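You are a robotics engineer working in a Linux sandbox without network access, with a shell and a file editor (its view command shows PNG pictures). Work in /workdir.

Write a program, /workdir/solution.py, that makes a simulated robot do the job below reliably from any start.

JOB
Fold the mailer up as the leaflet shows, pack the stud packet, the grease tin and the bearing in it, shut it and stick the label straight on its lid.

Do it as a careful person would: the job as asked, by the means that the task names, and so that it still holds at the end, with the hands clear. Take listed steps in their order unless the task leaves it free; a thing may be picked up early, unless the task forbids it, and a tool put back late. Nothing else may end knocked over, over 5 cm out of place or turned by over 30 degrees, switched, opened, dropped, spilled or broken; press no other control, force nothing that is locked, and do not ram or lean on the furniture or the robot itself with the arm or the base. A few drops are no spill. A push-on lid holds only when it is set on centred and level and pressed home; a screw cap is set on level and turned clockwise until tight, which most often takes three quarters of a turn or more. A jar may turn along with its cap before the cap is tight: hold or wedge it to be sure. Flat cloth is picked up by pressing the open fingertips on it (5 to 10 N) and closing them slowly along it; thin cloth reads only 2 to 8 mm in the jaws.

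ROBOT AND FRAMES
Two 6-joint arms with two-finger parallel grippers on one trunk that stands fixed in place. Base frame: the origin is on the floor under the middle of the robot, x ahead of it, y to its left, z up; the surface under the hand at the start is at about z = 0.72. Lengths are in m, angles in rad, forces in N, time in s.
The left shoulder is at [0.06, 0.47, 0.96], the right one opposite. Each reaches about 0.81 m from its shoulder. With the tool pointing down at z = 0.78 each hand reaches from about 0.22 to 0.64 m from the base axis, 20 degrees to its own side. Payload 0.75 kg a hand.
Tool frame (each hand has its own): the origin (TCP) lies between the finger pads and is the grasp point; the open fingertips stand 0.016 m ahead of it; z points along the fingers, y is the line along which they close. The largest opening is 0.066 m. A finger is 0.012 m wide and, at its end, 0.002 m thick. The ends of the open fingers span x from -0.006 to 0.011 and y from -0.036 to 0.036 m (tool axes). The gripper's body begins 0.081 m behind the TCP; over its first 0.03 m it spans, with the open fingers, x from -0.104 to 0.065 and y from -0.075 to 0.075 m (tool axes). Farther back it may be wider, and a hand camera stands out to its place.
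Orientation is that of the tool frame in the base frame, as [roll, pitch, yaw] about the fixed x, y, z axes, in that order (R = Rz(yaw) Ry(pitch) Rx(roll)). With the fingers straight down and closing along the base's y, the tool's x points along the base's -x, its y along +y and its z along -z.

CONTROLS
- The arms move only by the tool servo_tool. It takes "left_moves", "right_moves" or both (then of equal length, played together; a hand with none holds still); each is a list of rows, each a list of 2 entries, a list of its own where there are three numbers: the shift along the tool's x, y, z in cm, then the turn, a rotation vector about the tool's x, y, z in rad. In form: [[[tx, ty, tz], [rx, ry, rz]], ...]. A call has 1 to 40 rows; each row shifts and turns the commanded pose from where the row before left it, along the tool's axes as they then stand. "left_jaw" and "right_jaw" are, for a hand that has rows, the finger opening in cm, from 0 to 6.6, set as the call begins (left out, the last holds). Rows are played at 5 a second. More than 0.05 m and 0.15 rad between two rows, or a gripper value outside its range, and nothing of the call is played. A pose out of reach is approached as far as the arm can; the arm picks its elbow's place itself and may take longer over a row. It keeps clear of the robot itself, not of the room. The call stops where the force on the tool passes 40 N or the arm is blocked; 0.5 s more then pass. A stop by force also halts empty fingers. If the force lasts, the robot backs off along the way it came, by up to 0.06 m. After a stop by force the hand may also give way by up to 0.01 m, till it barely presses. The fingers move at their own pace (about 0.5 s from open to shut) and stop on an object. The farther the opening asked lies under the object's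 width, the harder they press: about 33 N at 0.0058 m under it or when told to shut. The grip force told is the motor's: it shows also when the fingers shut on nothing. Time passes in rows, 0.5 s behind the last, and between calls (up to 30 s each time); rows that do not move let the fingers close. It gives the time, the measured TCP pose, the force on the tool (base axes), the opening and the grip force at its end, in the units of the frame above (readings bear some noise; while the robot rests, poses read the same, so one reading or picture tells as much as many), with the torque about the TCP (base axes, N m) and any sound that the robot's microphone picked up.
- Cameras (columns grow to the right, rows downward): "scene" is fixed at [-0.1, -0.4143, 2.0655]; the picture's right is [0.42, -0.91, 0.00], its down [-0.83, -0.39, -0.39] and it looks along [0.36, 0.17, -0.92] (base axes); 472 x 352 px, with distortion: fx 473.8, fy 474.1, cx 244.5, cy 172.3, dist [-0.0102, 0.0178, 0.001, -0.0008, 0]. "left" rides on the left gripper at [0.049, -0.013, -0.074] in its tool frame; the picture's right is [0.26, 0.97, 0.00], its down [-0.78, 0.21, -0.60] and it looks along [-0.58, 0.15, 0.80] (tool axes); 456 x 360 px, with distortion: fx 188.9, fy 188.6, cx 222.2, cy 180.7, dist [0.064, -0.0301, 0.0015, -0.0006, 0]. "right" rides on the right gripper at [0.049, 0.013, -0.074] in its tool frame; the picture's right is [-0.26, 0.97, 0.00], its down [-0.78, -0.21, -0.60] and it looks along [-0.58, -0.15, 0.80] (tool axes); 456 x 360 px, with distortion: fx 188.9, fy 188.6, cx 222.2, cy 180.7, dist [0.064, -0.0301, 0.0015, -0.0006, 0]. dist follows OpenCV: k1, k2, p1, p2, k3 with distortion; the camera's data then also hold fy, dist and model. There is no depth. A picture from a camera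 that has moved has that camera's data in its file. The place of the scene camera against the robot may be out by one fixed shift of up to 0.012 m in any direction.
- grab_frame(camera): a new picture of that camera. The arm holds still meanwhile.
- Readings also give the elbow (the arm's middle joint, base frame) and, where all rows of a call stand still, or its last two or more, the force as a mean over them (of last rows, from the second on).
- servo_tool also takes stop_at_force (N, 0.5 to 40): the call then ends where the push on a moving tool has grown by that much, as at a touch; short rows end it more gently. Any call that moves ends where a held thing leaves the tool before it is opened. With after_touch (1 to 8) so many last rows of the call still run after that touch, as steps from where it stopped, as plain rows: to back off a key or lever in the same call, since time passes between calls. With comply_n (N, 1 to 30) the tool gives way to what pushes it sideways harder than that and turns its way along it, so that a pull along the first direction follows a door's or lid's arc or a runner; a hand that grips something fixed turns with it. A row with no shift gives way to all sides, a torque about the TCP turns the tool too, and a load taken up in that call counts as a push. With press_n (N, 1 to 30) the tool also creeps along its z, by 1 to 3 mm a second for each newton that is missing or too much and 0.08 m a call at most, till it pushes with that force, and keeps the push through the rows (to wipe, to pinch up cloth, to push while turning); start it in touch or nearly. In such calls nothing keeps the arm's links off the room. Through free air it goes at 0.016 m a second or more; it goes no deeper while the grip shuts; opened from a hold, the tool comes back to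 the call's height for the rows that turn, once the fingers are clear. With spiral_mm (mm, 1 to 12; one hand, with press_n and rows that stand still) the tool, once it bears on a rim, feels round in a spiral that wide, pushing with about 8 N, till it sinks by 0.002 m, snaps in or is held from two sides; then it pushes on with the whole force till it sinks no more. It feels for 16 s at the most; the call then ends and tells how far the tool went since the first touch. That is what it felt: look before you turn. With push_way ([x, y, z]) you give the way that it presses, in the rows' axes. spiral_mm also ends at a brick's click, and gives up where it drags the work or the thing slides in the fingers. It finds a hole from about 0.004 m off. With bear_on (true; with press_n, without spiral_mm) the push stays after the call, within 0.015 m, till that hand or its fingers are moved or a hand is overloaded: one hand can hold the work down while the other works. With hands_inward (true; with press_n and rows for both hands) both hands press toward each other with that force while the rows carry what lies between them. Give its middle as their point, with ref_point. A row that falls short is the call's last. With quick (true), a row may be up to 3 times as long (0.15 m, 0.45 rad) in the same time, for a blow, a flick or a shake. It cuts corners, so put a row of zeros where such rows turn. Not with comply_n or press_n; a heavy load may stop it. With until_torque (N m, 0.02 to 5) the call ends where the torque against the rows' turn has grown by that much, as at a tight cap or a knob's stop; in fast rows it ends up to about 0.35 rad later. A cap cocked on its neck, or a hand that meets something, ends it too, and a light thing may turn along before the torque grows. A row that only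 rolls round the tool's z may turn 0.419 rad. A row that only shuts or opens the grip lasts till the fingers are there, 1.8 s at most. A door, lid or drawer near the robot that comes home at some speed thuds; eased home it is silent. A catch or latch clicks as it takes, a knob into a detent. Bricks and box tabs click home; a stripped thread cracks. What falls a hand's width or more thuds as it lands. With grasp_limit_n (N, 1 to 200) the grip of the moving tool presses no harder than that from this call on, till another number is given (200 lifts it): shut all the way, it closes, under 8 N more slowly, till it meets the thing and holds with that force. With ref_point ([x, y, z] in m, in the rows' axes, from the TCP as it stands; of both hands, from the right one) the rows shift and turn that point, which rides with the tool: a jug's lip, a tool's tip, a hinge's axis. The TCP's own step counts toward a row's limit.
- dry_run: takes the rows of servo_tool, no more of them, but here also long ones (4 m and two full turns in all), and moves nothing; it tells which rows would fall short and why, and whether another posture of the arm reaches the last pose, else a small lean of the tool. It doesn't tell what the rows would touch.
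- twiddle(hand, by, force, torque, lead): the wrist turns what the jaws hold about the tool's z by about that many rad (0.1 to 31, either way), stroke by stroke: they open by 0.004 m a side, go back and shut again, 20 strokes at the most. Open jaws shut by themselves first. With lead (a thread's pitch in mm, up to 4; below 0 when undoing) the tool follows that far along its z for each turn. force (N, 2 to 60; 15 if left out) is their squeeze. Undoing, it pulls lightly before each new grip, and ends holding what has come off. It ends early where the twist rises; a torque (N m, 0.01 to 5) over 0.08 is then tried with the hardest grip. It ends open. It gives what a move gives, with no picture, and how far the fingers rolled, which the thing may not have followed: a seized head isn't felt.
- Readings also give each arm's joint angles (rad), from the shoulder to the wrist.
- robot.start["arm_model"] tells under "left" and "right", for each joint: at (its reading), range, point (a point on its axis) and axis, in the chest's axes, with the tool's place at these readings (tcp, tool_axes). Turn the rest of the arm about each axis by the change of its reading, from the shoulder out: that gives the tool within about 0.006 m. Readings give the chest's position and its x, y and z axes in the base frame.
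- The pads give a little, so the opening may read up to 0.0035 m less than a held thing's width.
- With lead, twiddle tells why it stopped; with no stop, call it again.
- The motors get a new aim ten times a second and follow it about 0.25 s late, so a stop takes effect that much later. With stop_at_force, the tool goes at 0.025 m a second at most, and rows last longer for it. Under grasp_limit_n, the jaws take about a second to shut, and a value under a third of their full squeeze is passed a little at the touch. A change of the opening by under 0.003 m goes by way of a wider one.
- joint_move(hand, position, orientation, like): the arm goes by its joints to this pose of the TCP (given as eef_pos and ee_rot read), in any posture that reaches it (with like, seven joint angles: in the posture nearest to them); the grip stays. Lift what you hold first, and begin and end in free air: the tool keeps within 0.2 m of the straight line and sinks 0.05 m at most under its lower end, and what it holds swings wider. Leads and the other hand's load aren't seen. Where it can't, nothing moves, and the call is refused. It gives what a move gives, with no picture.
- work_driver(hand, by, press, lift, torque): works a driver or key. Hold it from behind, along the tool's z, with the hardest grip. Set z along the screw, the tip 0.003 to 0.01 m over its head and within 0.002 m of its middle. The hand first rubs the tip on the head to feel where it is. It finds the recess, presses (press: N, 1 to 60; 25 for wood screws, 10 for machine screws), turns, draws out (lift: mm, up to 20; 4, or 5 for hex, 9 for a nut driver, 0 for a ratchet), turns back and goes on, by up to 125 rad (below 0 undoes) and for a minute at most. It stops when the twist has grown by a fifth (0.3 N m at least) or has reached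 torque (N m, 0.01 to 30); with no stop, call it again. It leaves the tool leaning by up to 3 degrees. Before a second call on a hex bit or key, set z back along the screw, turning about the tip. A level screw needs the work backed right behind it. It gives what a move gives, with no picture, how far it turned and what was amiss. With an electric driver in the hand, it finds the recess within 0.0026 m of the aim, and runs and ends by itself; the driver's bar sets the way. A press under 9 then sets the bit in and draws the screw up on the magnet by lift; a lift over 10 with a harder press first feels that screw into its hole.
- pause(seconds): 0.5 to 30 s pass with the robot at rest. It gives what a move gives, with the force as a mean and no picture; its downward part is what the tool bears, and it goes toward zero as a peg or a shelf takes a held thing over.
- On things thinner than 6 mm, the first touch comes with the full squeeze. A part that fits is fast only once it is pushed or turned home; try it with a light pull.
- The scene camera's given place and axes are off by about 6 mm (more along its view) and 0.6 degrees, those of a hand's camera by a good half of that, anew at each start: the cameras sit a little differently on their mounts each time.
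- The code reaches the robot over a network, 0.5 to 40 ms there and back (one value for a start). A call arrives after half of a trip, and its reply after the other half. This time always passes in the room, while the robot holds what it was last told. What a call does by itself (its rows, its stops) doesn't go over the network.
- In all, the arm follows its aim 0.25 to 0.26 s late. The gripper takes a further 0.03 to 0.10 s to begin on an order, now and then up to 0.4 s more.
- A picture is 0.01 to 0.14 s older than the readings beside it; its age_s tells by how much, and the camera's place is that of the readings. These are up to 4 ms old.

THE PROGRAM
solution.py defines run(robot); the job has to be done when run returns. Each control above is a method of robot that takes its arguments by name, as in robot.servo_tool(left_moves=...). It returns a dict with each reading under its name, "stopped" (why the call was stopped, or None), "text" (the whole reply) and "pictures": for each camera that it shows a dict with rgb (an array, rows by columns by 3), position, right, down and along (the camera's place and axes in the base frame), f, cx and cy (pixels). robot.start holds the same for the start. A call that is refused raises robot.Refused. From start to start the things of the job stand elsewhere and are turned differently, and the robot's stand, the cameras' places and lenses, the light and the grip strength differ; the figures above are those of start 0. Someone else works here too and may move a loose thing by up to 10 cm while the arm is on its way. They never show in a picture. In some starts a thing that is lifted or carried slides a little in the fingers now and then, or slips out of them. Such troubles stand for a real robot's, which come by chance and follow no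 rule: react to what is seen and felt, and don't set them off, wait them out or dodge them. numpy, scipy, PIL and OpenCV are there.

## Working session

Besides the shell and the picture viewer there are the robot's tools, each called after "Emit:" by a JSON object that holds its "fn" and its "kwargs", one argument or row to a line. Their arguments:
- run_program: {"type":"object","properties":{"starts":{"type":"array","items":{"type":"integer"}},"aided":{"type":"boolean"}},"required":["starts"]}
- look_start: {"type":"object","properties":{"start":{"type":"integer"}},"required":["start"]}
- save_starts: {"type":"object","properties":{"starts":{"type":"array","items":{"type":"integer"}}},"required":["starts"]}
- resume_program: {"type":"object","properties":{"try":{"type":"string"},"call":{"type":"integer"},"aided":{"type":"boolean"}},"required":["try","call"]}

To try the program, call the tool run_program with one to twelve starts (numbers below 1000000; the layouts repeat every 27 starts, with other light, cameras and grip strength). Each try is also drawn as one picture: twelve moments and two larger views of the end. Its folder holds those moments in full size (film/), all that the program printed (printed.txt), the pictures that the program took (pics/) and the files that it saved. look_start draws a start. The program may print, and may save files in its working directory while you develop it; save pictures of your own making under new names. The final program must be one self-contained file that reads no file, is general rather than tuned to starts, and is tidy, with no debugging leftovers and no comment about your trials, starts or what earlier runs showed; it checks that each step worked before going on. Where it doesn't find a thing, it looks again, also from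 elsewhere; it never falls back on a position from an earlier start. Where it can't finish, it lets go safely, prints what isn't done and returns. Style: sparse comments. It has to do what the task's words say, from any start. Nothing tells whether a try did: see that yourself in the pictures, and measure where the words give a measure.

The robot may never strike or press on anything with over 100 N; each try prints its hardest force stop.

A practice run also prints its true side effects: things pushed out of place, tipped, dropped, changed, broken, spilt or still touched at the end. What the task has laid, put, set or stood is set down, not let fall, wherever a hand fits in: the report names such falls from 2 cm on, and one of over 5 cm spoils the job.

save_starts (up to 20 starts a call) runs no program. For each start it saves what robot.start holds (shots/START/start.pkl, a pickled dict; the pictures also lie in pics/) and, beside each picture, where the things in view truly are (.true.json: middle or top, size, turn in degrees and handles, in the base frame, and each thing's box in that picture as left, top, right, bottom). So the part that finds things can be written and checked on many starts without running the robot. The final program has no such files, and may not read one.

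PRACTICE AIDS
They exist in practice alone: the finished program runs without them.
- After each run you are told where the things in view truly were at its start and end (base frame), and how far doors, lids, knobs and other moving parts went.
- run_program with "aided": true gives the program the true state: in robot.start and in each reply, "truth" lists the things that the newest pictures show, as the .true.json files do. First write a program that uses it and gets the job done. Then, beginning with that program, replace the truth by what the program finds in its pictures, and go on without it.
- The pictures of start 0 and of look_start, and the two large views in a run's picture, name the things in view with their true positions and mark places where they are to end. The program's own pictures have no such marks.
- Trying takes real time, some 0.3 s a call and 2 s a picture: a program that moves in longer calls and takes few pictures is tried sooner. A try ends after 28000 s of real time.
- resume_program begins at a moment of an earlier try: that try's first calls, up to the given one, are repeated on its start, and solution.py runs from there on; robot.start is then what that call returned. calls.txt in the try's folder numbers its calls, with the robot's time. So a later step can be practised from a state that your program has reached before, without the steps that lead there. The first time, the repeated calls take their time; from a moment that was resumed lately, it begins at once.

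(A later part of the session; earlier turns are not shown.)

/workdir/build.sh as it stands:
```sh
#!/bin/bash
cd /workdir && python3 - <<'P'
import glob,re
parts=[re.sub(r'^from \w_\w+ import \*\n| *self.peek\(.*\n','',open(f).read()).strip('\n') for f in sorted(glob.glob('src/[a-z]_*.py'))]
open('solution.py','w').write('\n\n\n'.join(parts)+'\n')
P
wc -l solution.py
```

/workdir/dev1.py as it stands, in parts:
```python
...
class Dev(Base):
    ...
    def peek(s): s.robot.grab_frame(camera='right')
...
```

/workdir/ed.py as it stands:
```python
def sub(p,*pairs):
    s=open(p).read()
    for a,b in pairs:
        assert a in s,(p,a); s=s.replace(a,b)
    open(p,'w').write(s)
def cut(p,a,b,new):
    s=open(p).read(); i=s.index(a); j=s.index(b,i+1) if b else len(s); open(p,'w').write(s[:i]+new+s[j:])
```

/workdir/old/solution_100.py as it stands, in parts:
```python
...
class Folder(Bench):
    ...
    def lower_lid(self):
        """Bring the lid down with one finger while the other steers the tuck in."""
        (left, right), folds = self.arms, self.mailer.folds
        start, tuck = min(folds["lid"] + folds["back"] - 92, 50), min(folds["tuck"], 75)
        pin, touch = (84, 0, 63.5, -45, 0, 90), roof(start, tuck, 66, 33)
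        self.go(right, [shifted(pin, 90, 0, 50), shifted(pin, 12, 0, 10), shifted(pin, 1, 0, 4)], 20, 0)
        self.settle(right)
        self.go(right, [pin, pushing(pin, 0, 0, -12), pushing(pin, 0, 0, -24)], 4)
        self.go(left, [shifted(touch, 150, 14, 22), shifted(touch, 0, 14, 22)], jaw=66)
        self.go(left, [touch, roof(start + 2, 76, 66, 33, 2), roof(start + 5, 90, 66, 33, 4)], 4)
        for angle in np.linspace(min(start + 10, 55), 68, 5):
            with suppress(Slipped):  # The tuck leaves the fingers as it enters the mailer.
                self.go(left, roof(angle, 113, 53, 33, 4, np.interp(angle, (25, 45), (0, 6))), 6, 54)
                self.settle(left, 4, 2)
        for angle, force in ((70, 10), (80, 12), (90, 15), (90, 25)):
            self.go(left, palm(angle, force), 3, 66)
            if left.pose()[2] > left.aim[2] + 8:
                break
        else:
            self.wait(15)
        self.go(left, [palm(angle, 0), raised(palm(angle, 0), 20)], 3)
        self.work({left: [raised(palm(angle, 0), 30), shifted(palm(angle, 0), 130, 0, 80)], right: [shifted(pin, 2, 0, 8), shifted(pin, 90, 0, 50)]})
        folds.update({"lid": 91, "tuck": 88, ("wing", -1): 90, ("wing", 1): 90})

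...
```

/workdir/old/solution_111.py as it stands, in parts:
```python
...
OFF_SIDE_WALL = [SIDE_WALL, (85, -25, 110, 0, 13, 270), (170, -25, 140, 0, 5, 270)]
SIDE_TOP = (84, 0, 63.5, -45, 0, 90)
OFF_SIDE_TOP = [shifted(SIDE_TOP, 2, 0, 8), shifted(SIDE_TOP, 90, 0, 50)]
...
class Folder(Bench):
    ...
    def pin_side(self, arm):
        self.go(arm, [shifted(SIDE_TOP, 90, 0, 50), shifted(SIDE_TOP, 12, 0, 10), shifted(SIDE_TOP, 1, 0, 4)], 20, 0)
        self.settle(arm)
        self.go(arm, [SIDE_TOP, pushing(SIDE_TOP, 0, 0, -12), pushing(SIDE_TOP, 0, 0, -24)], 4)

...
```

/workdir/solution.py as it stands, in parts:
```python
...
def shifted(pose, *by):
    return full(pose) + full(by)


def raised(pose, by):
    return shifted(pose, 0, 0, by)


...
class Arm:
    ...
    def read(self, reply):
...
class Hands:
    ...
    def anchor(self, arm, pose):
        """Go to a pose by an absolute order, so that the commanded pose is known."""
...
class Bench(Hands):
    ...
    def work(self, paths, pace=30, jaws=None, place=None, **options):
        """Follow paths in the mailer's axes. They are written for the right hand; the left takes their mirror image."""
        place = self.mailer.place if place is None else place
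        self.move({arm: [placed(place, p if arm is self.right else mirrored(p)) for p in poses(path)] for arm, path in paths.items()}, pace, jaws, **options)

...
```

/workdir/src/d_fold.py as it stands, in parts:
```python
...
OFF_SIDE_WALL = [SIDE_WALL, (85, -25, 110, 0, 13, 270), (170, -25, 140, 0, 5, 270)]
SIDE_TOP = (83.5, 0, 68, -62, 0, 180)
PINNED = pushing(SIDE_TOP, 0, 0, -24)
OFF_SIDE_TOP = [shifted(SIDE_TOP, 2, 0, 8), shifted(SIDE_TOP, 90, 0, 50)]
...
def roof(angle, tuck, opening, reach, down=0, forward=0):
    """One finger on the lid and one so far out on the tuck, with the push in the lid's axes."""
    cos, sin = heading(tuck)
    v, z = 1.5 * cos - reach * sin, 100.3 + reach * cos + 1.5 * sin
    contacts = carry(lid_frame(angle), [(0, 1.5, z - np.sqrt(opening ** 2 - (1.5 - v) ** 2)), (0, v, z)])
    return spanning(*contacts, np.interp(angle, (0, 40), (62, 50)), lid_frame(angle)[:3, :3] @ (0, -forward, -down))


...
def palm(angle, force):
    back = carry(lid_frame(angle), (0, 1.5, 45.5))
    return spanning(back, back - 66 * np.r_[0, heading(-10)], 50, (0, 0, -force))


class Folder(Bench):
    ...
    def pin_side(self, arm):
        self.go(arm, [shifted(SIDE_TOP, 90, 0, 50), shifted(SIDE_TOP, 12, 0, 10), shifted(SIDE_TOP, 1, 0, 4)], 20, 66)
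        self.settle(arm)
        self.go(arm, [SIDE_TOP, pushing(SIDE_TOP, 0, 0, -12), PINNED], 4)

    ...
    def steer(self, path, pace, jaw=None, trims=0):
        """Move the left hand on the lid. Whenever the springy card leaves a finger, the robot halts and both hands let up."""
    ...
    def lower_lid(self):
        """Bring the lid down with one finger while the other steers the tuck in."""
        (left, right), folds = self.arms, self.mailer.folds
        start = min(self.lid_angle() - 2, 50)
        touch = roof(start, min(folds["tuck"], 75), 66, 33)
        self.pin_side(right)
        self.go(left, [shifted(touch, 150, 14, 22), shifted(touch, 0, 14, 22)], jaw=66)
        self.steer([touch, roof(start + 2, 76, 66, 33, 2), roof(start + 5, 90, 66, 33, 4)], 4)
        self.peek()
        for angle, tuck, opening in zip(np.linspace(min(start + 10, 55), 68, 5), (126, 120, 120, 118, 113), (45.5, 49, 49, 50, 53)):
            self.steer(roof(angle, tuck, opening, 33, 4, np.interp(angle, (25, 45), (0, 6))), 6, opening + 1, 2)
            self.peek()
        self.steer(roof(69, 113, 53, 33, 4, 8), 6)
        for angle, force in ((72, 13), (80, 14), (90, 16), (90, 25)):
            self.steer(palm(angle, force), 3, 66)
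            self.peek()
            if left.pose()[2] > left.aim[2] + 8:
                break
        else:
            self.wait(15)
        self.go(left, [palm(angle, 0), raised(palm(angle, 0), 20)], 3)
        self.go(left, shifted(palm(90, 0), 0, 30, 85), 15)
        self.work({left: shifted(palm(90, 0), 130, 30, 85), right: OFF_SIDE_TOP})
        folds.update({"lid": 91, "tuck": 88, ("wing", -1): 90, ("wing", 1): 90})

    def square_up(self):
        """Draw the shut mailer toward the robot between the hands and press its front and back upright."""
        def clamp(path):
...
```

```bash
cd /workdir && cat src/a_core.py
```

```text
"""Fold the mailer, pack it, shut it and label it.

Lengths are in mm and z counts from the table top. A hand's pose is
(x, y, z, lean_x, lean_y, spin, push_x, push_y, push_z): where its fingertips are, how far the
fingers lean from straight down and are turned about the vertical, in degrees, and the force in N
with which they are to push. The mailer's axes are u along its length and v from front to back.
"""
from contextlib import suppress
from copy import copy
from itertools import product

import cv2
import numpy as np
from scipy.ndimage import gaussian_filter1d
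from scipy.optimize import least_squares
from scipy.spatial.distance import cdist

TABLE = 720.0
STAND_X, STAND_Z, WALL_X = 177.0, 113.0, 650.0
TIP = np.array([2.5, 0.0, 16.0])
JOINTS = [0, 1, 3, 4, 5, 6]
FRICTION = np.array([5.0, 11.0, 7.5, 3.5, 3.0, 5.0]) / 1000
STIFFNESS = np.array([100, 250, 240, 50, 150, 40]) * 1000.0
DOWN = np.diag([-1.0, 1.0, -1.0])
U, V, Z = np.eye(3)
# Spread of an arm's errors: joint zeros, base shift and tilt, link lengths, camera shift and turn.
SPREAD = np.r_[[0.015] * 3, [0.05] * 3, [5.0] * 3, [0.006] * 2, [3.0] * 2, [4.0] * 3, [0.006] * 3]
# Boxes round one half of the hand, from its fingertips: rail, camera, bracket and wrist.
HAND = np.array([[(-24, 0, -120), (18, 75, -97)], [(0, 0, -110), (63, 23, -84)], [(-110, 0, -146), (0, 22, -94)], [(-30, 0, -240), (30, 35, -120)]])


class Failed(Exception):
    pass


class Slipped(Failed):
    pass


def turn(vector):
    return cv2.Rodrigues(np.asarray(vector, float))[0]


def turn_of(rotation):
    skew = np.array([rotation[2, 1] - rotation[1, 2], rotation[0, 2] - rotation[2, 0], rotation[1, 0] - rotation[0, 1]])
    if np.trace(rotation) > 2.9999:
        return skew / 2
    return cv2.Rodrigues(np.ascontiguousarray(rotation))[0].ravel()


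def frame(position=(0, 0, 0), rotation=np.eye(3)):
    result = np.eye(4)
    result[:3, :3], result[:3, 3] = rotation, position
    return result


def flat(x, y, yaw):
    return frame((x, y, 0), turn((0, 0, np.radians(yaw))))


def nudge(six):
    return frame(six[:3], turn(six[3:]))


def inverse(a):
    return frame(-a[:3, 3] @ a[:3, :3], a[:3, :3].T)


def carry(a, points):
    return np.asarray(points, float) @ a[:3, :3].T + a[:3, 3]


def heading(degrees):
    return np.array([np.cos(np.radians(degrees)), np.sin(np.radians(degrees))])


def bearing(vector):
    return np.degrees(np.arctan2(vector[1], vector[0]))


def wrap(degrees, period=360):
    return (degrees + period / 2) % period - period / 2


def pose_frame(pose):
    lean_x, lean_y, spin = np.radians(pose[3:6])
    return frame(pose[:3], turn((lean_y, -lean_x, 0)) @ turn((0, 0, spin)) @ DOWN)


def full(pose):
    return np.r_[pose, np.zeros(9 - len(pose))]


def shifted(pose, *by):
    return full(pose) + full(by)


def raised(pose, by):
    return shifted(pose, 0, 0, by)


def backed(pose, by):
    return shifted(pose, *(-by * pose_frame(pose)[:3, 2]))


def poses(path):
    return [full(pose) for pose in ([path] if np.isscalar(path[0]) else path)]


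def pushing(pose, *force):
    return np.r_[pose[:6], force]


def frame_pose(a, near):
    """The pose of a fingertip frame, with the spin that lies nearest to near."""
    lean = a[:2, 2] * np.arccos(np.clip(-a[2, 2], -1, 1)) / max(np.hypot(*a[:2, 2]), 1e-9)
    spin = bearing(-turn((-lean[1], lean[0], 0)) @ a[:3, 0])
    return np.r_[a[:3, 3], np.degrees(lean), near + wrap(spin - near), 0, 0, 0]


def swing(point, axis, degrees):
    rotation = turn(np.asarray(axis) * np.radians(degrees))
    return frame(point - rotation @ point, rotation)


def swung(pose, point, axis, degrees):
    return frame_pose(swing(point, axis, degrees) @ pose_frame(pose), pose[5])


def placed(place, pose):
    """A pose given in the axes of a thing at place = (x, y, yaw), in the table's axes."""
    a, pose = flat(*place), full(pose)
    return np.r_[carry(a, pose[:3]), a[:2, :2] @ pose[3:5], pose[5] + place[2], a[:3, :3] @ pose[6:]]


def relative(place, pose):
    return placed((*inverse(flat(*place))[:2, 3], -place[2]), pose)


def clearance(pose, points, opening=66):
    """How far the hand with its tapering fingers stays from these points."""
    x, y, z = carry(inverse(pose_frame(pose)), points).T
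    local, out = np.c_[x, abs(y), z][:, None], abs(y) - opening / 2
    fingers = np.max([0.14 * z - 5 - x, x - np.minimum(5.5 - 0.4 * z, 33), -out, out - np.minimum(2 - 0.44 * z, 28), z, -97 - z], 0)
    return min(fingers.min(), np.maximum(HAND[:, 0] - local, local - HAND[:, 1]).max(-1).min())


def mirrored(pose):
    return full(pose) * (-1, 1, 1, -1, 1, -1, -1, 1, 1) + full((0, 0, 0, 0, 0, 180))


def squared(axes):
    u, _, v = np.linalg.svd(np.array(axes).T)
    return u @ v


def camera_frame(picture):
    return frame(np.array(picture["position"]) * 1000 - (0, 0, TABLE), squared([picture[key] for key in ("right", "down", "along")]))


class Arm:
    """One arm's kinematics, its calibrated errors and what it was last told."""

    def __init__(self, name, start):
        model = start["arm_model"][name]
        chest = np.array(start["chest position"]) * 1000 - (0, 0, TABLE)
        self.name = name
        self.side = -1 if name == "left" else 1
        self.zero = np.array(model["at"])[JOINTS]
        self.limits = np.array(model["range"])[JOINTS]
        self.points = np.array(model["point"])[JOINTS] * 1000 + chest
        axes = np.array(model["axis"])[JOINTS]
        self.axes = axes / np.linalg.norm(axes, axis=1)[:, None]
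        self.home = frame(np.array(model["tcp"]) * 1000 + chest, squared(model["tool_axes"]))
        self.errors = np.zeros(len(SPREAD))
        self.read(start)
        self.restart()
        self.mount = inverse(self.reading) @ camera_frame(start["pictures"][name])

    def chain(self, q):
        a, points, axes = np.eye(4), [], []
        for point, axis, angle in zip(self.points, self.axes, q - self.zero):
            points.append(carry(a, point))
            axes.append(a[:3, :3] @ axis)
            rotation = turn(axis * angle)
            a = a @ frame(point - rotation @ point, rotation)
        return a @ self.home, np.array(points), np.array(axes)

    def tool(self, q, errors=None):
        """Where the tool truly is at these joint readings."""
        e = self.errors if errors is None else errors
        a, p, _ = self.chain(q + e[:6])
        a[:3, 3] += (e[11] * (p[2] - p[1]) + e[12] * (p[4] - p[2])) / 300 - p[1]
        return frame(p[1] + e[6:9], turn((e[9], e[10], 0))) @ a

    def solve(self, goal, q, errors=None):
        q = q.copy()
        for _ in range(40):
            a = self.tool(q, errors)
            miss = np.r_[goal[:3, 3] - a[:3, 3], 300 * turn_of(goal[:3, :3] @ a[:3, :3].T)]
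            if np.abs(miss).max() < 0.03:
                break
            _, points, axes = self.chain(q)
            jacobian = np.hstack([np.cross(axes, a[:3, 3] - points), 300 * axes])
            step = np.linalg.solve(jacobian @ jacobian.T + 20 * np.eye(6), jacobian @ miss)
            q = np.clip(q + step / max(1, np.abs(step).max() / 0.3), *self.limits.T)
        return q, np.abs(miss).max()

    def joints_for(self, pose, q):
        return self.solve(pose_frame(pose) @ frame(-TIP), q)

    def overreach(self, pose):
        return np.linalg.norm(backed(pose, 216)[:3] - self.points[1]) - 594

    def drawn_in(self, pose):
        """The pose, brought toward the shoulder if it lies near the end of the arm's reach."""
        return shifted(pose, *(heading(bearing(self.points[1] - pose[:3])) * max(self.overreach(pose) + 10, 0)))

    def sag(self, q, push):
        """How far the joints yield to the arm's weight and to the hand's push."""
        a, p, axes = self.chain(q)
        wrist = np.cross(axes, p[4] - p)[:, 2]
        tool = np.cross(axes, a[:3, 3] - p)
        return (wrist * (0, 25, 34, 0, 0, 0) + tool[:, 2] * (0, 16, 6, 20, 0, 0)) * 1e-6 + tool @ push / STIFFNESS

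    def read(self, reply):
        roll, pitch, yaw = reply[self.name + "_ee_rot"]
        rotation = turn((0, 0, yaw)) @ turn((0, pitch, 0)) @ turn((roll, 0, 0))
        self.reading = frame(np.array(reply[self.name + "_eef_pos"]) * 1000 - (0, 0, TABLE), rotation)
        angles = np.array(reply[self.name + "_joint angles"])[JOINTS]
        self.q = self.solve(self.reading, angles, 0 * SPREAD)[0]
        self.force = np.array(reply[self.name + "_ft_force"])
        self.opening = reply[self.name + "_opening"] * 1000

    def restart(self):
        """Take the measured pose as the commanded one."""
        self.command = self.reading
        self.aim_q = self.q
        self.way = np.zeros(6)
        self.trim = np.zeros(6)
        self.aim = self.pose()

    def pose(self):
        return frame_pose(self.tool(self.q) @ frame(TIP), np.degrees(self.side * (self.q[0] - self.q[5])))

    def lag(self):
        return np.linalg.norm((self.pose() - self.aim)[:3])

    def step_to(self, pose, q):
        """The step of the command that brings the soft joints to q, leading them by their sag and friction."""
        self.trim *= np.exp(-np.abs(q - self.aim_q) / 0.2)
        self.way = np.clip(self.way + (q - self.aim_q) / 0.001, -1, 1)
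        self.aim, self.aim_q = pose, q
        before = self.command
        self.command = self.chain(q + self.sag(q, pose[6:]) + FRICTION * self.way + self.trim)[0]
        return inverse(before) @ self.command


class Hands:
    """Moves both arms along paths of poses."""

    def __init__(self, robot):
        self.robot = robot
        self.left, self.right = self.arms = [Arm(name, robot.start) for name in ("left", "right")]
        self.reply = robot.start
        self.clicks = 0

    def call(self, control, **arguments):
        try:
            self.reply = getattr(self.robot, control)(**arguments)
        except self.robot.Refused as reason:
            raise Failed(reason) from None
        self.clicks += "click" in str(self.reply.get("heard"))
        for arm in self.arms:
            arm.read(self.reply)
        return self.reply

    def other(self, arm):
        return self.left if arm is self.right else self.right

    def plan(self, paths, pace):
        """Poses and joints row by row, in step for all the arms given."""
        plans = {arm: [(arm.aim, arm.aim_q)] for arm in paths}
        for leg in range(max(map(len, paths.values()))):
            ends = {arm: (plans[arm][-1][0], path[min(leg, len(path) - 1)]) for arm, path in paths.items()}
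            count = max(max(np.linalg.norm((b - a)[:3]) / pace, np.linalg.norm((b - a)[3:6]) / 6.5, 1) for a, b in ends.values())
            for arm, (a, b) in ends.items():
                for pose in np.linspace(a, b, int(np.ceil(count)) + 1)[1:]:
                    q, miss = arm.joints_for(pose, plans[arm][-1][1])
                    if miss > 2 or q[4] < 0.15:
                        raise Failed(f"the {arm.name} hand can't reach {np.round(pose[:6])}")
                    plans[arm].append((pose, q))
        return {arm: rows[1:] for arm, rows in plans.items()}

    def admits(self, arm, path):
        """Whether the robot would follow this path without meeting its own body."""
        twin = copy(arm)
        steps = [twin.step_to(*target) for target in self.plan({arm: poses(path)}, 60)[arm]]
        rows = [[(step[:3, 3] / 10).tolist(), turn_of(step[:3, :3]).tolist()] for step in steps]
        return "short" not in self.robot.dry_run(**{arm.name + "_moves": rows})["text"]

    def move(self, paths, pace=30, jaws=None, **options):
        """Follow the paths at pace mm a row."""
        jaws = jaws or {}
        plans = self.plan({arm: poses(paths.get(arm, arm.aim)) for arm in [*paths, *jaws]}, pace)
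        options.update({arm.name + "_jaw": min(opening, 66) / 10 for arm, opening in jaws.items()})
        rows = {arm: [] for arm in plans}
        for targets in zip(*plans.values()):
            travel = max(np.abs(q - arm.aim_q).max() for arm, (_, q) in zip(plans, targets))
            steps = [arm.step_to(*target) for arm, target in zip(plans, targets)]
            steps = [(step[:3, 3] / 10, turn_of(step[:3, :3])) for step in steps]
            parts = 1 + int(max(max(np.linalg.norm(t) / 4.9, np.linalg.norm(r) / 0.148, travel / 0.17) for t, r in steps))
            for arm, (t, r) in zip(plans, steps):
                rows[arm] += [[(t @ turn(r * k / parts) / parts).tolist(), (r / parts).tolist()] for k in range(parts)]
        for first in range(0, max(map(len, rows.values())), 40):
            reply = self.call("servo_tool", **options, **{arm.name + "_moves": rows[arm][first:first + 40] for arm in rows})
            if reply["stopped"] or "short" in reply["text"]:
                for arm in self.arms if reply["stopped"] else plans:
                    arm.restart()
                reason = reply["stopped"] or "a hand fell short of its aim"
                raise Slipped(reason) if "left the tool" in reason else Failed(reason)

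    def settle(self, arm, within=0.8, tries=3):
        """Trim the command until the fingertips are at their aim."""
        for _ in range(tries):
            if arm.lag() < within:
                break
            miss = arm.aim_q - arm.q
            wrong = np.abs(miss) > (0.001, 0.001, 0.0015, 0.003, 0.003, 0.01)
            arm.trim += miss * (wrong & (miss * arm.way > 0))
            arm.way = np.where(wrong, np.sign(miss), arm.way)
            self.move({arm: arm.aim})

    def anchor(self, arm, pose):
        """Go to a pose by an absolute order, so that the commanded pose is known."""
        q = self.plan({arm: [full(pose)]}, 60)[arm][-1][1]
        goal = arm.chain(q)[0]
        angles = [np.arctan2(goal[2, 1], goal[2, 2]), -np.arcsin(goal[2, 0]), np.arctan2(goal[1, 0], goal[0, 0])]
        self.call("joint_move", hand=arm.name, position=((goal[:3, 3] + (0, 0, TABLE)) / 1000).tolist(),
                  orientation=[float(a) for a in angles], like=np.insert(q, 2, 0).tolist())
        arm.restart()
        if not self.reply["stopped"]:
            arm.command, arm.aim, arm.aim_q = goal, full(pose), q
```

```bash
cd /workdir && cat src/c_bench.py src/g_job.py
```

```text
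from b_sight import *

VIEWS = [(220, 20, 140, -50, 20, 70), (70, -50, 190, -30, -20, 80), (120, -20, 60, -40, -30, 110), (130, -50, 120, -40, 0, 220),
         (145, 5, 80, -48, -26, 210), (210, 0, 80, 0, 30, 210), (140, 120, 130, 0, 10, 260), (180, 100, 170, 20, 20, 190)]
WATCH, FROM_FRONT, FROM_LOW = (190, 0, 150, -20, 0, 180), (120, -70, 170, -14, 12, 140), (180, 0, 100, -68, 0, 180)
STATION, NEAR_STATION, LID_STATION = np.array([(380.0, 10, -90), (320, 44, -90), (386, 58, -90)])
HEIGHTS = {"label": 75}
STAND = np.vstack([grid([x], np.arange(-700, 701, 10), z)[0] for x, z in [(STAND_X - 15 * k, STAND_Z) for k in range(6)] + [(STAND_X, z) for z in (53, 73, 93)]])


class Bench(Hands):
    """The hands with their cameras, and what is known of the things on the table."""

    def __init__(self, robot):
        super().__init__(robot)
        self.mailer = Mailer((330, -100, -90))
        self.station = STATION
        self.places, self.sightings, self.things = [], [], {}

    def shoot(self, *arms):
        self.move({arm: [arm.aim] * 2 for arm in arms})
        return [Shot(self.robot.grab_frame(camera=arm.name)["pictures"][arm.name], arm) for arm in arms]

    def work(self, paths, pace=30, jaws=None, place=None, **options):
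        """Follow paths in the mailer's axes. They are written for the right hand; the left takes their mirror image."""
        place = self.mailer.place if place is None else place
        self.move({arm: [placed(place, p if arm is self.right else mirrored(p)) for p in poses(path)] for arm, path in paths.items()}, pace, jaws, **options)

    def go(self, arm, path, pace=30, jaw=None, **options):
        self.work({arm: path}, pace, None if jaw is None else {arm: jaw}, **options)

    def both(self, path, pace=30, jaw=None, **options):
        self.work(dict.fromkeys(self.arms, path), pace, None if jaw is None else dict.fromkeys(self.arms, jaw), **options)

    def grip(self, arm, opening, limit=200):
        self.move({}, jaws={arm: opening}, grasp_limit_n=limit)

    def wait(self, seconds):
        self.call("pause", seconds=seconds)

    def adjust(self, sightings):
        """Fit the arms' errors and the blank's places to the sightings."""
        count = len(SPREAD)

        def unpack(state):
            return dict(zip(self.arms, state[:2 * count].reshape(2, -1) * SPREAD)), state[2 * count:].reshape(-1, 3)

        def misfit(state):
            errors, places = unpack(state)
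            misses = []
            for shot, series, camera, weight in sightings:
                a = inverse(flat(*places[series]) @ camera) @ shot.camera(errors[shot.arm])
                misses.append(weight @ np.r_[a[:3, 3], turn_of(a[:3, :3])])
            return np.r_[np.ravel(misses), state[:2 * count]]

        state = np.r_[self.left.errors / SPREAD, self.right.errors / SPREAD, np.ravel(self.places)]
        for scale in (30, 3):
            state = least_squares(misfit, state, loss="soft_l1", f_scale=scale, x_scale="jac", max_nfev=15).x
        errors, places = unpack(state)
        self.places, self.mailer.place = list(places), places[-1]
        for arm in self.arms:
            arm.errors = errors[arm]
        return misfit(state)

    def align(self, shift):
        for arm in self.arms:
            arm.errors[6] += shift
        self.mailer.place = self.mailer.place + (shift, 0, 0)

    def calibrate(self, place, lift):
        """Picture the flat blank from many sides to learn where the hands truly are."""
        known = [arm.errors for arm in self.arms]
        for higher in (0, 25, 50):
            shots = []
            for view in VIEWS:
                self.both(raised(view, lift + higher), place=place)
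                shots += self.shoot(*self.arms)
            self.mailer.locate(shots)
            series, rough = len(self.places), []
            self.places.append(self.mailer.place)
            for shot in shots:
                alone = Mailer(self.mailer.place)
                alone.hunt([shot], 54, 12, 6)
                rough.append((shot, alone.sighting(shot, (16, 10, 6, 3))))
            self.adjust(self.sightings + [(shot, series, *seen) for shot, seen in rough if seen])
            fine = [(shot, series, *seen) for shot in shots if (seen := self.mailer.sighting(shot, (5, 3, 3)))]
            if all(sum(shot.arm is arm for shot, *_ in fine) >= 5 for arm in self.arms):
                self.sightings += fine
                self.adjust(self.sightings)
                self.align(STAND_X - stand_edge(shots))
                return
            self.left.errors, self.right.errors = known
        raise Failed("the flat mailer wasn't seen well enough")

    def begin(self):
        for arm in self.arms:
            self.anchor(arm, arm.drawn_in(raised(arm.aim, max(10, 240 - arm.aim[2]))))
        self.both((220, 0, 260, 0, 0, 90), jaw=66, place=(320, -90, -90))
        self.calibrate((320, -90, -90), 60)

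    def look(self, *hinges, among=({},), arms=None, views=()):
        """Find the mailer again, with the angles of its hinges; those named may be far from what was expected."""
        arms, mailer = arms or self.arms, self.mailer
        for span, lift in ((16, 0), (120, 0), (120, 70)):
            x, y, yaw = mailer.place
            place, shots = (np.clip(x, 280, 400), np.clip(y, -200, 200), yaw if abs(yaw + 90) < 15 else -90), []
            try:
                for view in (*views, WATCH):
                    self.work(dict.fromkeys(arms, [raised(WATCH, lift), raised(view, lift)]), jaws=dict.fromkeys(arms, 66), place=place)
                    shots += self.shoot(*arms)
            except Failed:
                if len(arms) == 1:
                    raise
                self.recover()
                continue
            mailer.hunt(shots, span, span / 4)
            mailer.gauge(shots, among)
            for hinge in hinges:
                mailer.gauge(shots, [{hinge: angle} for angle in range(-5, 126, 5)])
            if mailer.fit(shots, [name for name, angle in mailer.folds.items() if (angle or name in hinges) and name not in mailer.fixed]) > 0.6:
                return shots
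        raise Failed("the mailer wasn't found")

    def notice(self, shot, name, xs, ys):
        """Note where a thing shows. A grazing view counts only if it shows the thing clearly elsewhere."""
        height = HEIGHTS.get(name, 17)
        score, place = spot(shot, name, xs, ys, frame(height * Z))
        ray = shot.camera()[:3, 3] - (*place[:2], height)
        slant = np.hypot(*ray[:2]) / ray[2]
        if score > 0.7 and (slant < 1.5 or np.linalg.norm((place - self.things.get(name, 0))[:2]) > 3 + 5 * slant):
            self.things[name] = place
        return score > 0.7

    def notice_again(self, shot, name):
        return self.notice(shot, name, *(self.things[name][:2, None] + (-120, 120)))

    def survey(self, names, views, xs, ys):
        """Look down from one place after another until all these things have been seen."""
        for x, y, z in views:
            arm = self.left if y > 0 else self.right
            self.travel(arm, (x, y, z, 0, 0, 0))
            shot, = self.shoot(arm)
            names = [name for name in names if not self.notice(shot, name, xs, np.clip((y - 250, y + 250), *ys))]
            if not names:
                return
        raise Failed(f"the {names[0]} wasn't found")

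    def route(self, arm, pose):
        """A path to the pose that passes over all that stands on the table."""
        top = max(np.vstack(self.mailer.bodies())[:, 2].max() + 20, 110)
        return [arm.drawn_in(backed(p, max(top - p[2], 0) / max(-pose_frame(p)[2, 2], 0.8))) for p in (arm.aim, pose)] + [full(pose)]

    def retire(self, arm):
        self.move({arm: self.route(arm, (330, -300 * arm.side, 200, 0, 0, 0))})

    def travel(self, arm, pose, jaw=66):
        other = self.other(arm)
        if other.side * other.aim[1] > -180 and arm.side * (pose[1] - other.aim[1]) > -300:
            self.retire(other)
        self.move({arm: self.route(arm, pose)}, jaws={arm: jaw})

    def recover(self):
        """Let go and draw both hands back into free air."""
        for arm in self.arms:
            with suppress(Failed):
                self.grip(arm, arm.opening + 14)
        for arm in self.arms:
            for way in (backed, raised):
                with suppress(Failed):
                    self.move({arm: arm.drawn_in(way(pushing(arm.aim, 0, 0, 0), np.clip(240 - arm.aim[2], 0, 50)))}, 12)
            with suppress(Failed):
                self.anchor(arm, arm.drawn_in(raised(arm.aim, 10)))

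    def achieve(self, what, step, done, tries=3):
        """Repeat a step until done() sees that it has worked."""
        for _ in range(tries):
            try:
                step()
            except Failed:
                self.recover()
            if done():
                return
        raise Failed(what)
from f_label import *


class Job(Packer, Labeller):
    def prepare(self):
        self.begin()
        self.find_label()
        self.clear_table()
        self.look()
        self.bring_to(STATION)
        self.calibrate(self.station, 0)

    def fold(self):
        self.raise_walls()
        self.fold_ears(self.right)
        self.fold_ears(self.left)
        self.lock_side(self.right, self.hold_ears)
        self.lock_side(self.left, self.hold_side)
        self.fold_flaps()


def run(robot):
    job = Job(robot)
    steps = {"making room": job.prepare, "folding": job.fold, "packing": job.pack, "shutting": job.shut, "labelling": job.label}
    try:
        for name in list(steps):
            steps[name]()
            del steps[name]
    except Failed as reason:
        print(f"Not done: {', '.join(steps)} ({reason}).")
        job.recover()
    with suppress(Failed):
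        job.both(raised(WATCH, 50), jaw=66, place=job.station)
```

```bash
cd /workdir && cat moved.py lidcalls.py; ls runs | tail -30
```

```text
from rebuild import *
for d in sys.argv[1:]:
    try:
        g=Re(d[5:]); g.boxed(); s=g.seq; i=s.find('ggssssssggssgg',500)+14; j=s.find('g',i)+6; o=[]
        for c in (i,j):
            g.n=c-7; g.look('lid','tuck',views=[FROM_LOW]); o.append(np.r_[g.mailer.place,[g.mailer.folds[k] for k in ('front','back','lid','tuck')]]); g.mailer.folds.update({"lid": 91, "tuck": 88, ("wing", -1): 90, ("wing", 1): 90})
        z=lambda k:round(1000*json.load(open(g.P[k][:-4]+'.json'))['position'][2])
        print(d[5:],o[0],'moved',(o[1]-o[0])[:3],o[1][3:],'dz',z(j-1)-z(i-1),z(j)-z(i),flush=True)
    except Exception as e: print(d,repr(e))
import sys,glob,json
from rebuild import pictures
for d in sorted(sum((glob.glob(f'runs/{r}_start*') for r in sys.argv[1:]),[])):
    L=[l.split() for l in open(d+'/calls.txt')]
    s,P=pictures(d[5:])
    i=s.find('ggssssssggssgg',500)
    if i<400: continue
    i+=14; j=s.find('g',i)
    z=lambda k:round(1000*json.load(open(P[k][:-4]+'.json'))['position'][2])
    T=[float(L[k][1])-float(L[k-1][1]) for k in range(i,j)]; a=[k for k,t in enumerate(T) if 2.7<t<3.8][1]+1
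    print(d[5:],i,j+6,'dz',z(j+5)-z(i-1),z(j+6)-z(i),'ok  ' if 'p' in s[i:j] else 'MISS',' '.join(f'{t:.1f}' for t in T[a:-7 - 2*('p' in s[i:j])]))
108_start90
109_start90
110_start90
111_start109
111_start111
111_start117
111_start62
111_start68
111_start78
111_start85
111_start86
111_start87
111_start92
111_start93
111_start99
113_start93
114_start93
115_start93
117_start100
117_start101
117_start102
117_start104
117_start106
117_start107
117_start110
117_start120
117_start54
117_start68
117_start76
117_start98
```

```bash
cd /workdir && cat > /tmp/e.py <<'EOF'
import sys; sys.path.insert(0,'/workdir')
from ed import sub
sub('src/d_fold.py',
('SIDE_TOP = (83.5, 0, 68, -62, 0, 180)','SIDE_TOP = (84, 0, 63.5, -45, 0, 90)'),
('shifted(SIDE_TOP, 1, 0, 4)], 20, 66)','shifted(SIDE_TOP, 1, 0, 4)], 20, 0)'),
('''        for angle, tuck, opening in zip(np.linspace(min(start + 10, 55), 68, 5), (126, 120, 120, 118, 113), (45.5, 49, 49, 50, 53)):
            self.steer(roof(angle, tuck, opening, 33, 4, np.interp(angle, (25, 45), (0, 6))), 6, opening + 1, 2)
            self.peek()
        self.steer(roof(69, 113, 53, 33, 4, 8), 6)
        for angle, force in ((72, 13), (80, 14), (90, 16), (90, 25)):
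''','''        for angle in np.linspace(min(start + 10, 55), 68, 5):
            self.steer(roof(angle, 113, 53, 33, 4, np.interp(angle, (25, 45), (0, 6))), 6, 54, 2)
            self.peek()
        for angle, force in ((70, 10), (80, 12), (90, 15), (90, 25)):
'''),
('''        self.work({left: shifted(palm(90, 0), 130, 30, 85), right: OFF_SIDE_TOP})
        folds.update({"lid": 91, "tuck": 88, ("wing", -1): 90, ("wing", 1): 90})
''','''        self.work({left: shifted(palm(90, 0), 130, 30, 85), right: OFF_SIDE_TOP})
        folds.update({"lid": 91, "tuck": 88, ("wing", -1): 90, ("wing", 1): 90})
        for arm in self.arms:
            self.anchor(arm, raised(arm.aim, 20))
'''))
EOF
python3 /tmp/e.py && ./build.sh && cp solution.py old/solution_118.py && diff old/solution_117.py solution.py; python3 -c "import ast;ast.parse(open('/workdir/solution.py').read())"; cat dry.py | head -60
```

```text
1784 solution.py
880c880
< SIDE_TOP = (83.5, 0, 68, -62, 0, 180)
---
> SIDE_TOP = (84, 0, 63.5, -45, 0, 90)
1330c1330
<         self.go(arm, [shifted(SIDE_TOP, 90, 0, 50), shifted(SIDE_TOP, 12, 0, 10), shifted(SIDE_TOP, 1, 0, 4)], 20, 66)
---
>         self.go(arm, [shifted(SIDE_TOP, 90, 0, 50), shifted(SIDE_TOP, 12, 0, 10), shifted(SIDE_TOP, 1, 0, 4)], 20, 0)
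1368,1371c1368,1370
<         for angle, tuck, opening in zip(np.linspace(min(start + 10, 55), 68, 5), (126, 120, 120, 118, 113), (45.5, 49, 49, 50, 53)):
<             self.steer(roof(angle, tuck, opening, 33, 4, np.interp(angle, (25, 45), (0, 6))), 6, opening + 1, 2)
<         self.steer(roof(69, 113, 53, 33, 4, 8), 6)
<         for angle, force in ((72, 13), (80, 14), (90, 16), (90, 25)):
---
>         for angle in np.linspace(min(start + 10, 55), 68, 5):
>             self.steer(roof(angle, 113, 53, 33, 4, np.interp(angle, (25, 45), (0, 6))), 6, 54, 2)
>         for angle, force in ((70, 10), (80, 12), (90, 15), (90, 25)):
1380a1380,1381
>         for arm in self.arms:
>             self.anchor(arm, raised(arm.aim, 20))
from fake import *
for st in map(int,sys.argv[2:]) if sys.argv[2:] else range(27):
    g=Fake(st); t=time.time()
    try:
        g.prepare()
        if sys.argv[1]=='all': g.fold()
        else: g.mailer.folds.update(back=87,front=87,tuck=64)
        g.pack(); g.shut(); g.label(); g.both(raised(WATCH, 50))
    except (SystemExit,Failed) as e: print('EXC',e)
    print(st,*g.notes,round(time.time()-t)); g.report()
```

```bash
cd /workdir && timeout 100 python3 dry.py no 0 2>&1 | tail -20
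```

```text
0 grl(38 -30) >(368 69) bel(0 71) >(312 -137) stl(0 -118) >(248 -143) stl(-8 -143) grl(-15 -131) bel(-8 -157) L(-30 50 0) 14
('prepare/clear_table/park/park/pick/pick/close_in/travel', 'left') (76 47 -8 23 55 -7 61 82 320 215 23)
('prepare/clear_table/park/park/pick/pick/close_in', 'left') (59 20 82 23 55 -5 49 32 342 215 4)
('prepare/clear_table/park/park', 'left') (175 8 -8 63 55 -9 51 128 394 285 13)
('prepare/calibrate', 'right') (63 77 271 23 28 -19 67 48 47 -2 26)
('pack/put_in/bear', 'left') (21 13 27 31 41 -11 55 -2 137 181 11)
('shut/crease_lid', 'left') (101 26 47 48 87 -7 52 -8 83 194 10)
('shut/close/lower_lid', 'left') (94 53 54 40 68 -7 68 -11 56 195 19)
('shut/close/lower_lid/steer', 'left') (95 58 134 24 19 -17 68 -11 56 194 19)
('shut/square_up', 'left') (137 124 101 33 64 -6 76 4 50 184 19)
('shut/square_up', 'right') (17 209 221 22 52 -12 101 4 50 61 30)
time 421.5 calls 170 pics 47
```

Emit:
{"fn": "run_program", "kwargs": {
  "starts": [121,122,123,124,125,126,127,128,129,130,131,134]
}}

```text
start 121: the program ran to its end; ended at 1201 s after 649 calls; force stops 0; side effects: none; picture: runs/119_start121/film.png
truly, at the start (base frame, m): mailer middle [0.292, -0.054, 0.721], turned -95.0 degrees; stud packet middle [0.295, 0.303, 0.728], turned 55.0 degrees; mailer inside top [0.296, -0.054, 0.723], turned -95.0 degrees; grease tin middle [0.346, 0.212, 0.728], turned 116.0 degrees; bearing middle [0.482, 0.184, 0.728], turned 22.0 degrees; label middle [0.421, -0.383, 0.795], turned -94.0 degrees; mailer left inner wall middle [0.308, 0.131, 0.721], turned to -0.0 degrees (shut 90.0, open 0.0); mailer left wall top middle [0.305, 0.098, 0.721], turned to -0.0 degrees (shut 90.0, open 0.0); mailer left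 back ear middle [0.381, 0.046, 0.721], turned to 0.0 degrees (shut 90.0, open 0.0); mailer left outer wall middle [0.302, 0.065, 0.721], turned to -0.0 degrees (shut 90.0, open 0.0); mailer left lid wing middle [0.462, 0.031, 0.721], turned to 0.0 degrees (shut 90.0, open 0.0); mailer back wall middle [0.373, -0.061, 0.721], turned to -0.0 degrees (shut 90.0, open 0.0); mailer right back ear middle [0.362, -0.168, 0.721], turned to 0.0 degrees (shut 90.0, open 0.0); mailer left front ear middle [0.221, 0.06, 0.721], turned to -0.0 degrees (shut 90.0, open 0.0); mailer right outer wall middle [0.281, -0.172, 0.721], turned to -0.0 degrees (shut 90.0, open 0.0); mailer lid middle [0.453, -0.068, 0.721], turned to -0.0 degrees (shut 90.0, open 0.0)
truly, at the end (base frame, m): mailer middle [0.346, 0.046, 0.721], turned -90.0 degrees; label middle [0.346, 0.025, 0.782], turned -90.0 degrees; mailer right wall top middle [0.346, -0.04, 0.783], turned to 87.5 degrees (shut 90.0, open 0.0); mailer left wall top middle [0.346, 0.131, 0.783], turned to 86.9 degrees (shut 90.0, open 0.0); mailer right outer wall middle [0.346, -0.043, 0.752], turned to 89.5 degrees (shut 90.0, open 0.0); mailer right lid wing middle [0.347, -0.029, 0.758], turned to 94.8 degrees (shut 90.0, open 0.0); mailer right inner wall middle [0.346, -0.036, 0.753], turned to 91.8 degrees (shut 90.0, open 0.0); mailer left outer wall middle [0.346, 0.134, 0.752], turned to 89.5 degrees (shut 90.0, open 0.0); mailer left lid wing middle [0.347, 0.121, 0.758], turned to 94.9 degrees (shut 90.0, open 0.0); mailer left inner wall middle [0.346, 0.127, 0.753], turned to 92.4 degrees (shut 90.0, open 0.0); mailer lid middle [0.346, 0.046, 0.78], turned to 91.4 degrees (shut 90.0, open 0.0); mailer back wall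 middle [0.397, 0.046, 0.752], turned to 91.2 degrees (shut 90.0, open 0.0); mailer tuck flap middle [0.297, 0.046, 0.751], turned to 88.1 degrees (shut 90.0, open 0.0); mailer front wall middle [0.294, 0.046, 0.752], turned to 89.0 degrees (shut 90.0, open 0.0); label feeder middle [0.466, -0.385, 0.757], turned -94.0 degrees; spacer bush middle [0.358, 0.55, 0.731], turned -90.0 degrees
truly, parts that move: mailer left inner wall turns from 90 (shut) to 0 (open) degrees: -0 at the start, -0 to 113.6 on the way, 92.4 at the end; mailer left wall top turns from 90 (shut) to 0 (open) degrees: -0 at the start, -1.1 to 91.3 on the way, 86.9 at the end; mailer left back ear turns from 90 (shut) to 0 (open) degrees: 0 at the start, -4.3 to 166.3 on the way, 89.5 at the end; mailer left outer wall turns from 90 (shut) to 0 (open) degrees: -0 at the start, -0.3 to 90.9 on the way, 89.5 at the end; mailer left lid wing turns from 90 (shut) to 0 (open) degrees: 0 at the start, -16.9 to 172 on the way, 94.9 at the end; mailer back wall turns from 90 (shut) to 0 (open) degrees: -0 at the start, -0 to 91.3 on the way, 91.2 at the end; mailer right back ear turns from 90 (shut) to 0 (open) degrees: 0 at the start, -4.3 to 162.3 on the way, 89.5 at the end; mailer left front ear turns from 90 (shut) to 0 (open) degrees: -0 at the start, -8 to 172 on the way, 89.4 at the end

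start 122: the program ran to its end; ended at 1232 s after 672 calls; force stops 0; side effects: none; picture: runs/119_start122/film.png
truly, at the start (base frame, m): mailer middle [0.318, -0.216, 0.721], turned -79.0 degrees; stud packet middle [0.334, 0.094, 0.728], turned 142.0 degrees; mailer inside top [0.322, -0.216, 0.723], turned -79.0 degrees; grease tin middle [0.509, 0.23, 0.728], turned -134.0 degrees; bearing middle [0.427, 0.039, 0.728], turned 144.0 degrees; label middle [0.236, -0.539, 0.795], turned -98.0 degrees; mailer right inner wall middle [0.354, -0.399, 0.721], turned to -0.0 degrees (shut 90.0, open 0.0); mailer right wall top middle [0.348, -0.366, 0.721], turned to -0.0 degrees (shut 90.0, open 0.0); mailer right outer wall middle [0.341, -0.333, 0.721], turned to -0.0 degrees (shut 90.0, open 0.0); leaflet middle [0.535, -0.544, 0.863], turned -89.0 degrees; mailer left inner wall middle [0.282, -0.034, 0.721], turned to -0.0 degrees (shut 90.0, open 0.0); mailer right back ear middle [0.418, -0.306, 0.721], turned to 0.0 degrees (shut 90.0, open 0.0); mailer left wall top middle [0.288, -0.067, 0.721], turned to -0.0 degrees (shut 90.0, open 0.0); label feeder middle [0.281, -0.546, 0.757], turned -98.0 degrees; mailer left back ear middle [0.376, -0.095, 0.721], turned to 0.0 degrees (shut 90.0, open 0.0); mailer left outer wall middle [0.295, -0.1, 0.721], turned to -0.0 degrees (shut 90.0, open 0.0)
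truly, at the end (base frame, m): label middle [0.345, 0.024, 0.782], turned 91.0 degrees; mailer right wall top middle [0.347, -0.041, 0.783], turned to 89.9 degrees (shut 90.0, open 0.0); mailer left wall top middle [0.35, 0.129, 0.783], turned to 89.4 degrees (shut 90.0, open 0.0); mailer right outer wall middle [0.347, -0.045, 0.752], turned to 89.5 degrees (shut 90.0, open 0.0); mailer right lid wing middle [0.349, -0.031, 0.758], turned to 94.8 degrees (shut 90.0, open 0.0); mailer right inner wall middle [0.347, -0.037, 0.753], turned to 89.4 degrees (shut 90.0, open 0.0); mailer left lid wing middle [0.351, 0.119, 0.758], turned to 94.5 degrees (shut 90.0, open 0.0); mailer left inner wall middle [0.35, 0.125, 0.753], turned to 89.9 degrees (shut 90.0, open 0.0); mailer lid middle [0.349, 0.044, 0.78], turned to 91.5 degrees (shut 90.0, open 0.0); mailer back wall middle [0.4, 0.043, 0.752], turned to 91.2 degrees (shut 90.0, open 0.0); mailer tuck flap middle [0.3, 0.045, 0.751], turned to 88.1 degrees (shut 90.0, open 0.0); mailer front wall middle [0.297, 0.045, 0.752], turned to 89.1 degrees (shut 90.0, open 0.0); spacer bush middle [0.358, 0.45, 0.731], turned -90.0 degrees; punch plate middle [0.258, 0.46, 0.746], turned -90.0 degrees; spacer bush middle [0.358, 0.52, 0.731], turned -90.0 degrees; leaflet middle [0.535, -0.544, 0.863], turned -89.0 degrees
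truly, parts that move: mailer right inner wall turns from 90 (shut) to 0 (open) degrees: -0 at the start, -0 to 105.1 on the way, 89.4 at the end; mailer right wall top turns from 90 (shut) to 0 (open) degrees: -0 at the start, -0.8 to 97.3 on the way, 89.9 at the end; mailer right outer wall turns from 90 (shut) to 0 (open) degrees: -0 at the start, -4.8 to 90.5 on the way, 89.5 at the end; mailer left inner wall turns from 90 (shut) to 0 (open) degrees: -0 at the start, -0 to 110.1 on the way, 89.9 at the end; mailer right back ear turns from 90 (shut) to 0 (open) degrees: 0 at the start, -4.3 to 159.9 on the way, 89.5 at the end; mailer left wall top turns from 90 (shut) to 0 (open) degrees: -0 at the start, -0.3 to 93 on the way, 89.4 at the end; mailer left back ear turns from 90 (shut) to 0 (open) degrees: 0 at the start, -4.3 to 163 on the way, 89.5 at the end; mailer left outer wall turns from 90 (shut) to 0 (open) degrees: -0 at the start, -0.2 to 90.5 on the way, 89.5 at the end

start 123: the program ran to its end; ended at 1218 s after 659 calls; force stops 0; side effects: none; picture: runs/119_start123/film.png
truly, at the start (base frame, m): mailer middle [0.261, -0.162, 0.721], turned -85.0 degrees; stud packet middle [0.302, 0.108, 0.728], turned -105.0 degrees; mailer inside top [0.265, -0.162, 0.723], turned -85.0 degrees; grease tin middle [0.415, 0.085, 0.728], turned 38.0 degrees; bearing middle [0.312, 0.191, 0.728], turned 74.0 degrees; label middle [0.295, -0.486, 0.795], turned -88.0 degrees; mailer left back ear middle [0.332, -0.048, 0.721], turned to 0.0 degrees (shut 90.0, open 0.0); mailer left inner wall middle [0.244, 0.023, 0.721], turned to -0.0 degrees (shut 90.0, open 0.0); mailer left lid wing middle [0.414, -0.049, 0.721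], turned to 0.0 degrees (shut 90.0, open 0.0); mailer left wall top middle [0.247, -0.01, 0.721], turned to -0.0 degrees (shut 90.0, open 0.0); mailer left outer wall middle [0.25, -0.044, 0.721], turned to -0.0 degrees (shut 90.0, open 0.0); mailer right back ear middle [0.351, -0.262, 0.721], turned to 0.0 degrees (shut 90.0, open 0.0); mailer back wall middle [0.343, -0.155, 0.721], turned to -0.0 degrees (shut 90.0, open 0.0); mailer right outer wall middle [0.272, -0.281, 0.721], turned to -0.0 degrees (shut 90.0, open 0.0); mailer right lid wing middle [0.432, -0.246, 0.721], turned to 0.0 degrees (shut 90.0, open 0.0); mailer left front ear middle [0.171, -0.063, 0.721], turned to -0.0 degrees (shut 90.0, open 0.0)
truly, at the end (base frame, m): mailer middle [0.346, 0.041, 0.721], turned -83.0 degrees; label middle [0.349, 0.021, 0.782], turned -83.0 degrees; mailer right wall top middle [0.356, -0.043, 0.782], turned to 94.6 degrees (shut 90.0, open 0.0); mailer left wall top middle [0.335, 0.126, 0.782], turned to 91.0 degrees (shut 90.0, open 0.0); mailer right outer wall middle [0.357, -0.046, 0.752], turned to 89.6 degrees (shut 90.0, open 0.0); mailer right lid wing middle [0.357, -0.034, 0.758], turned to 93.4 degrees (shut 90.0, open 0.0); mailer right inner wall middle [0.356, -0.039, 0.752], turned to 84.7 degrees (shut 90.0, open 0.0); mailer left outer wall middle [0.335, 0.129, 0.752], turned to 89.5 degrees (shut 90.0, open 0.0); mailer left lid wing middle [0.337, 0.117, 0.758], turned to 93.3 degrees (shut 90.0, open 0.0); mailer left inner wall middle [0.336, 0.122, 0.753], turned to 88.3 degrees (shut 90.0, open 0.0); mailer lid middle [0.346, 0.041, 0.78], turned to 91.4 degrees (shut 90.0, open 0.0); mailer back wall middle [0.396, 0.048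, 0.752], turned to 91.2 degrees (shut 90.0, open 0.0); mailer tuck flap middle [0.297, 0.035, 0.751], turned to 88.2 degrees (shut 90.0, open 0.0); mailer front wall middle [0.294, 0.035, 0.752], turned to 89.1 degrees (shut 90.0, open 0.0); staking punch middle [0.393, 0.478, 0.757], turned -90.0 degrees; spacer bush middle [0.308, 0.45, 0.731], turned -90.0 degrees
truly, parts that move: mailer left back ear turns from 90 (shut) to 0 (open) degrees: 0 at the start, -5.3 to 162.6 on the way, 89.5 at the end; mailer left inner wall turns from 90 (shut) to 0 (open) degrees: -0 at the start, -0.1 to 105.8 on the way, 88.3 at the end; mailer left lid wing turns from 90 (shut) to 0 (open) degrees: 0 at the start, -16.3 to 172 on the way, 93.3 at the end; mailer left wall top turns from 90 (shut) to 0 (open) degrees: -0 at the start, -1 to 98.3 on the way, 91 at the end; mailer left outer wall turns from 90 (shut) to 0 (open) degrees: -0 at the start, -0.1 to 90.5 on the way, 89.5 at the end; mailer right back ear turns from 90 (shut) to 0 (open) degrees: 0 at the start, -5.3 to 159.6 on the way, 89.5 at the end; mailer back wall turns from 90 (shut) to 0 (open) degrees: -0 at the start, -0 to 91.3 on the way, 91.2 at the end; mailer right outer wall turns from 90 (shut) to 0 (open) degrees: -0 at the start, -2.9 to 90.5 on the way, 89.6 at the end

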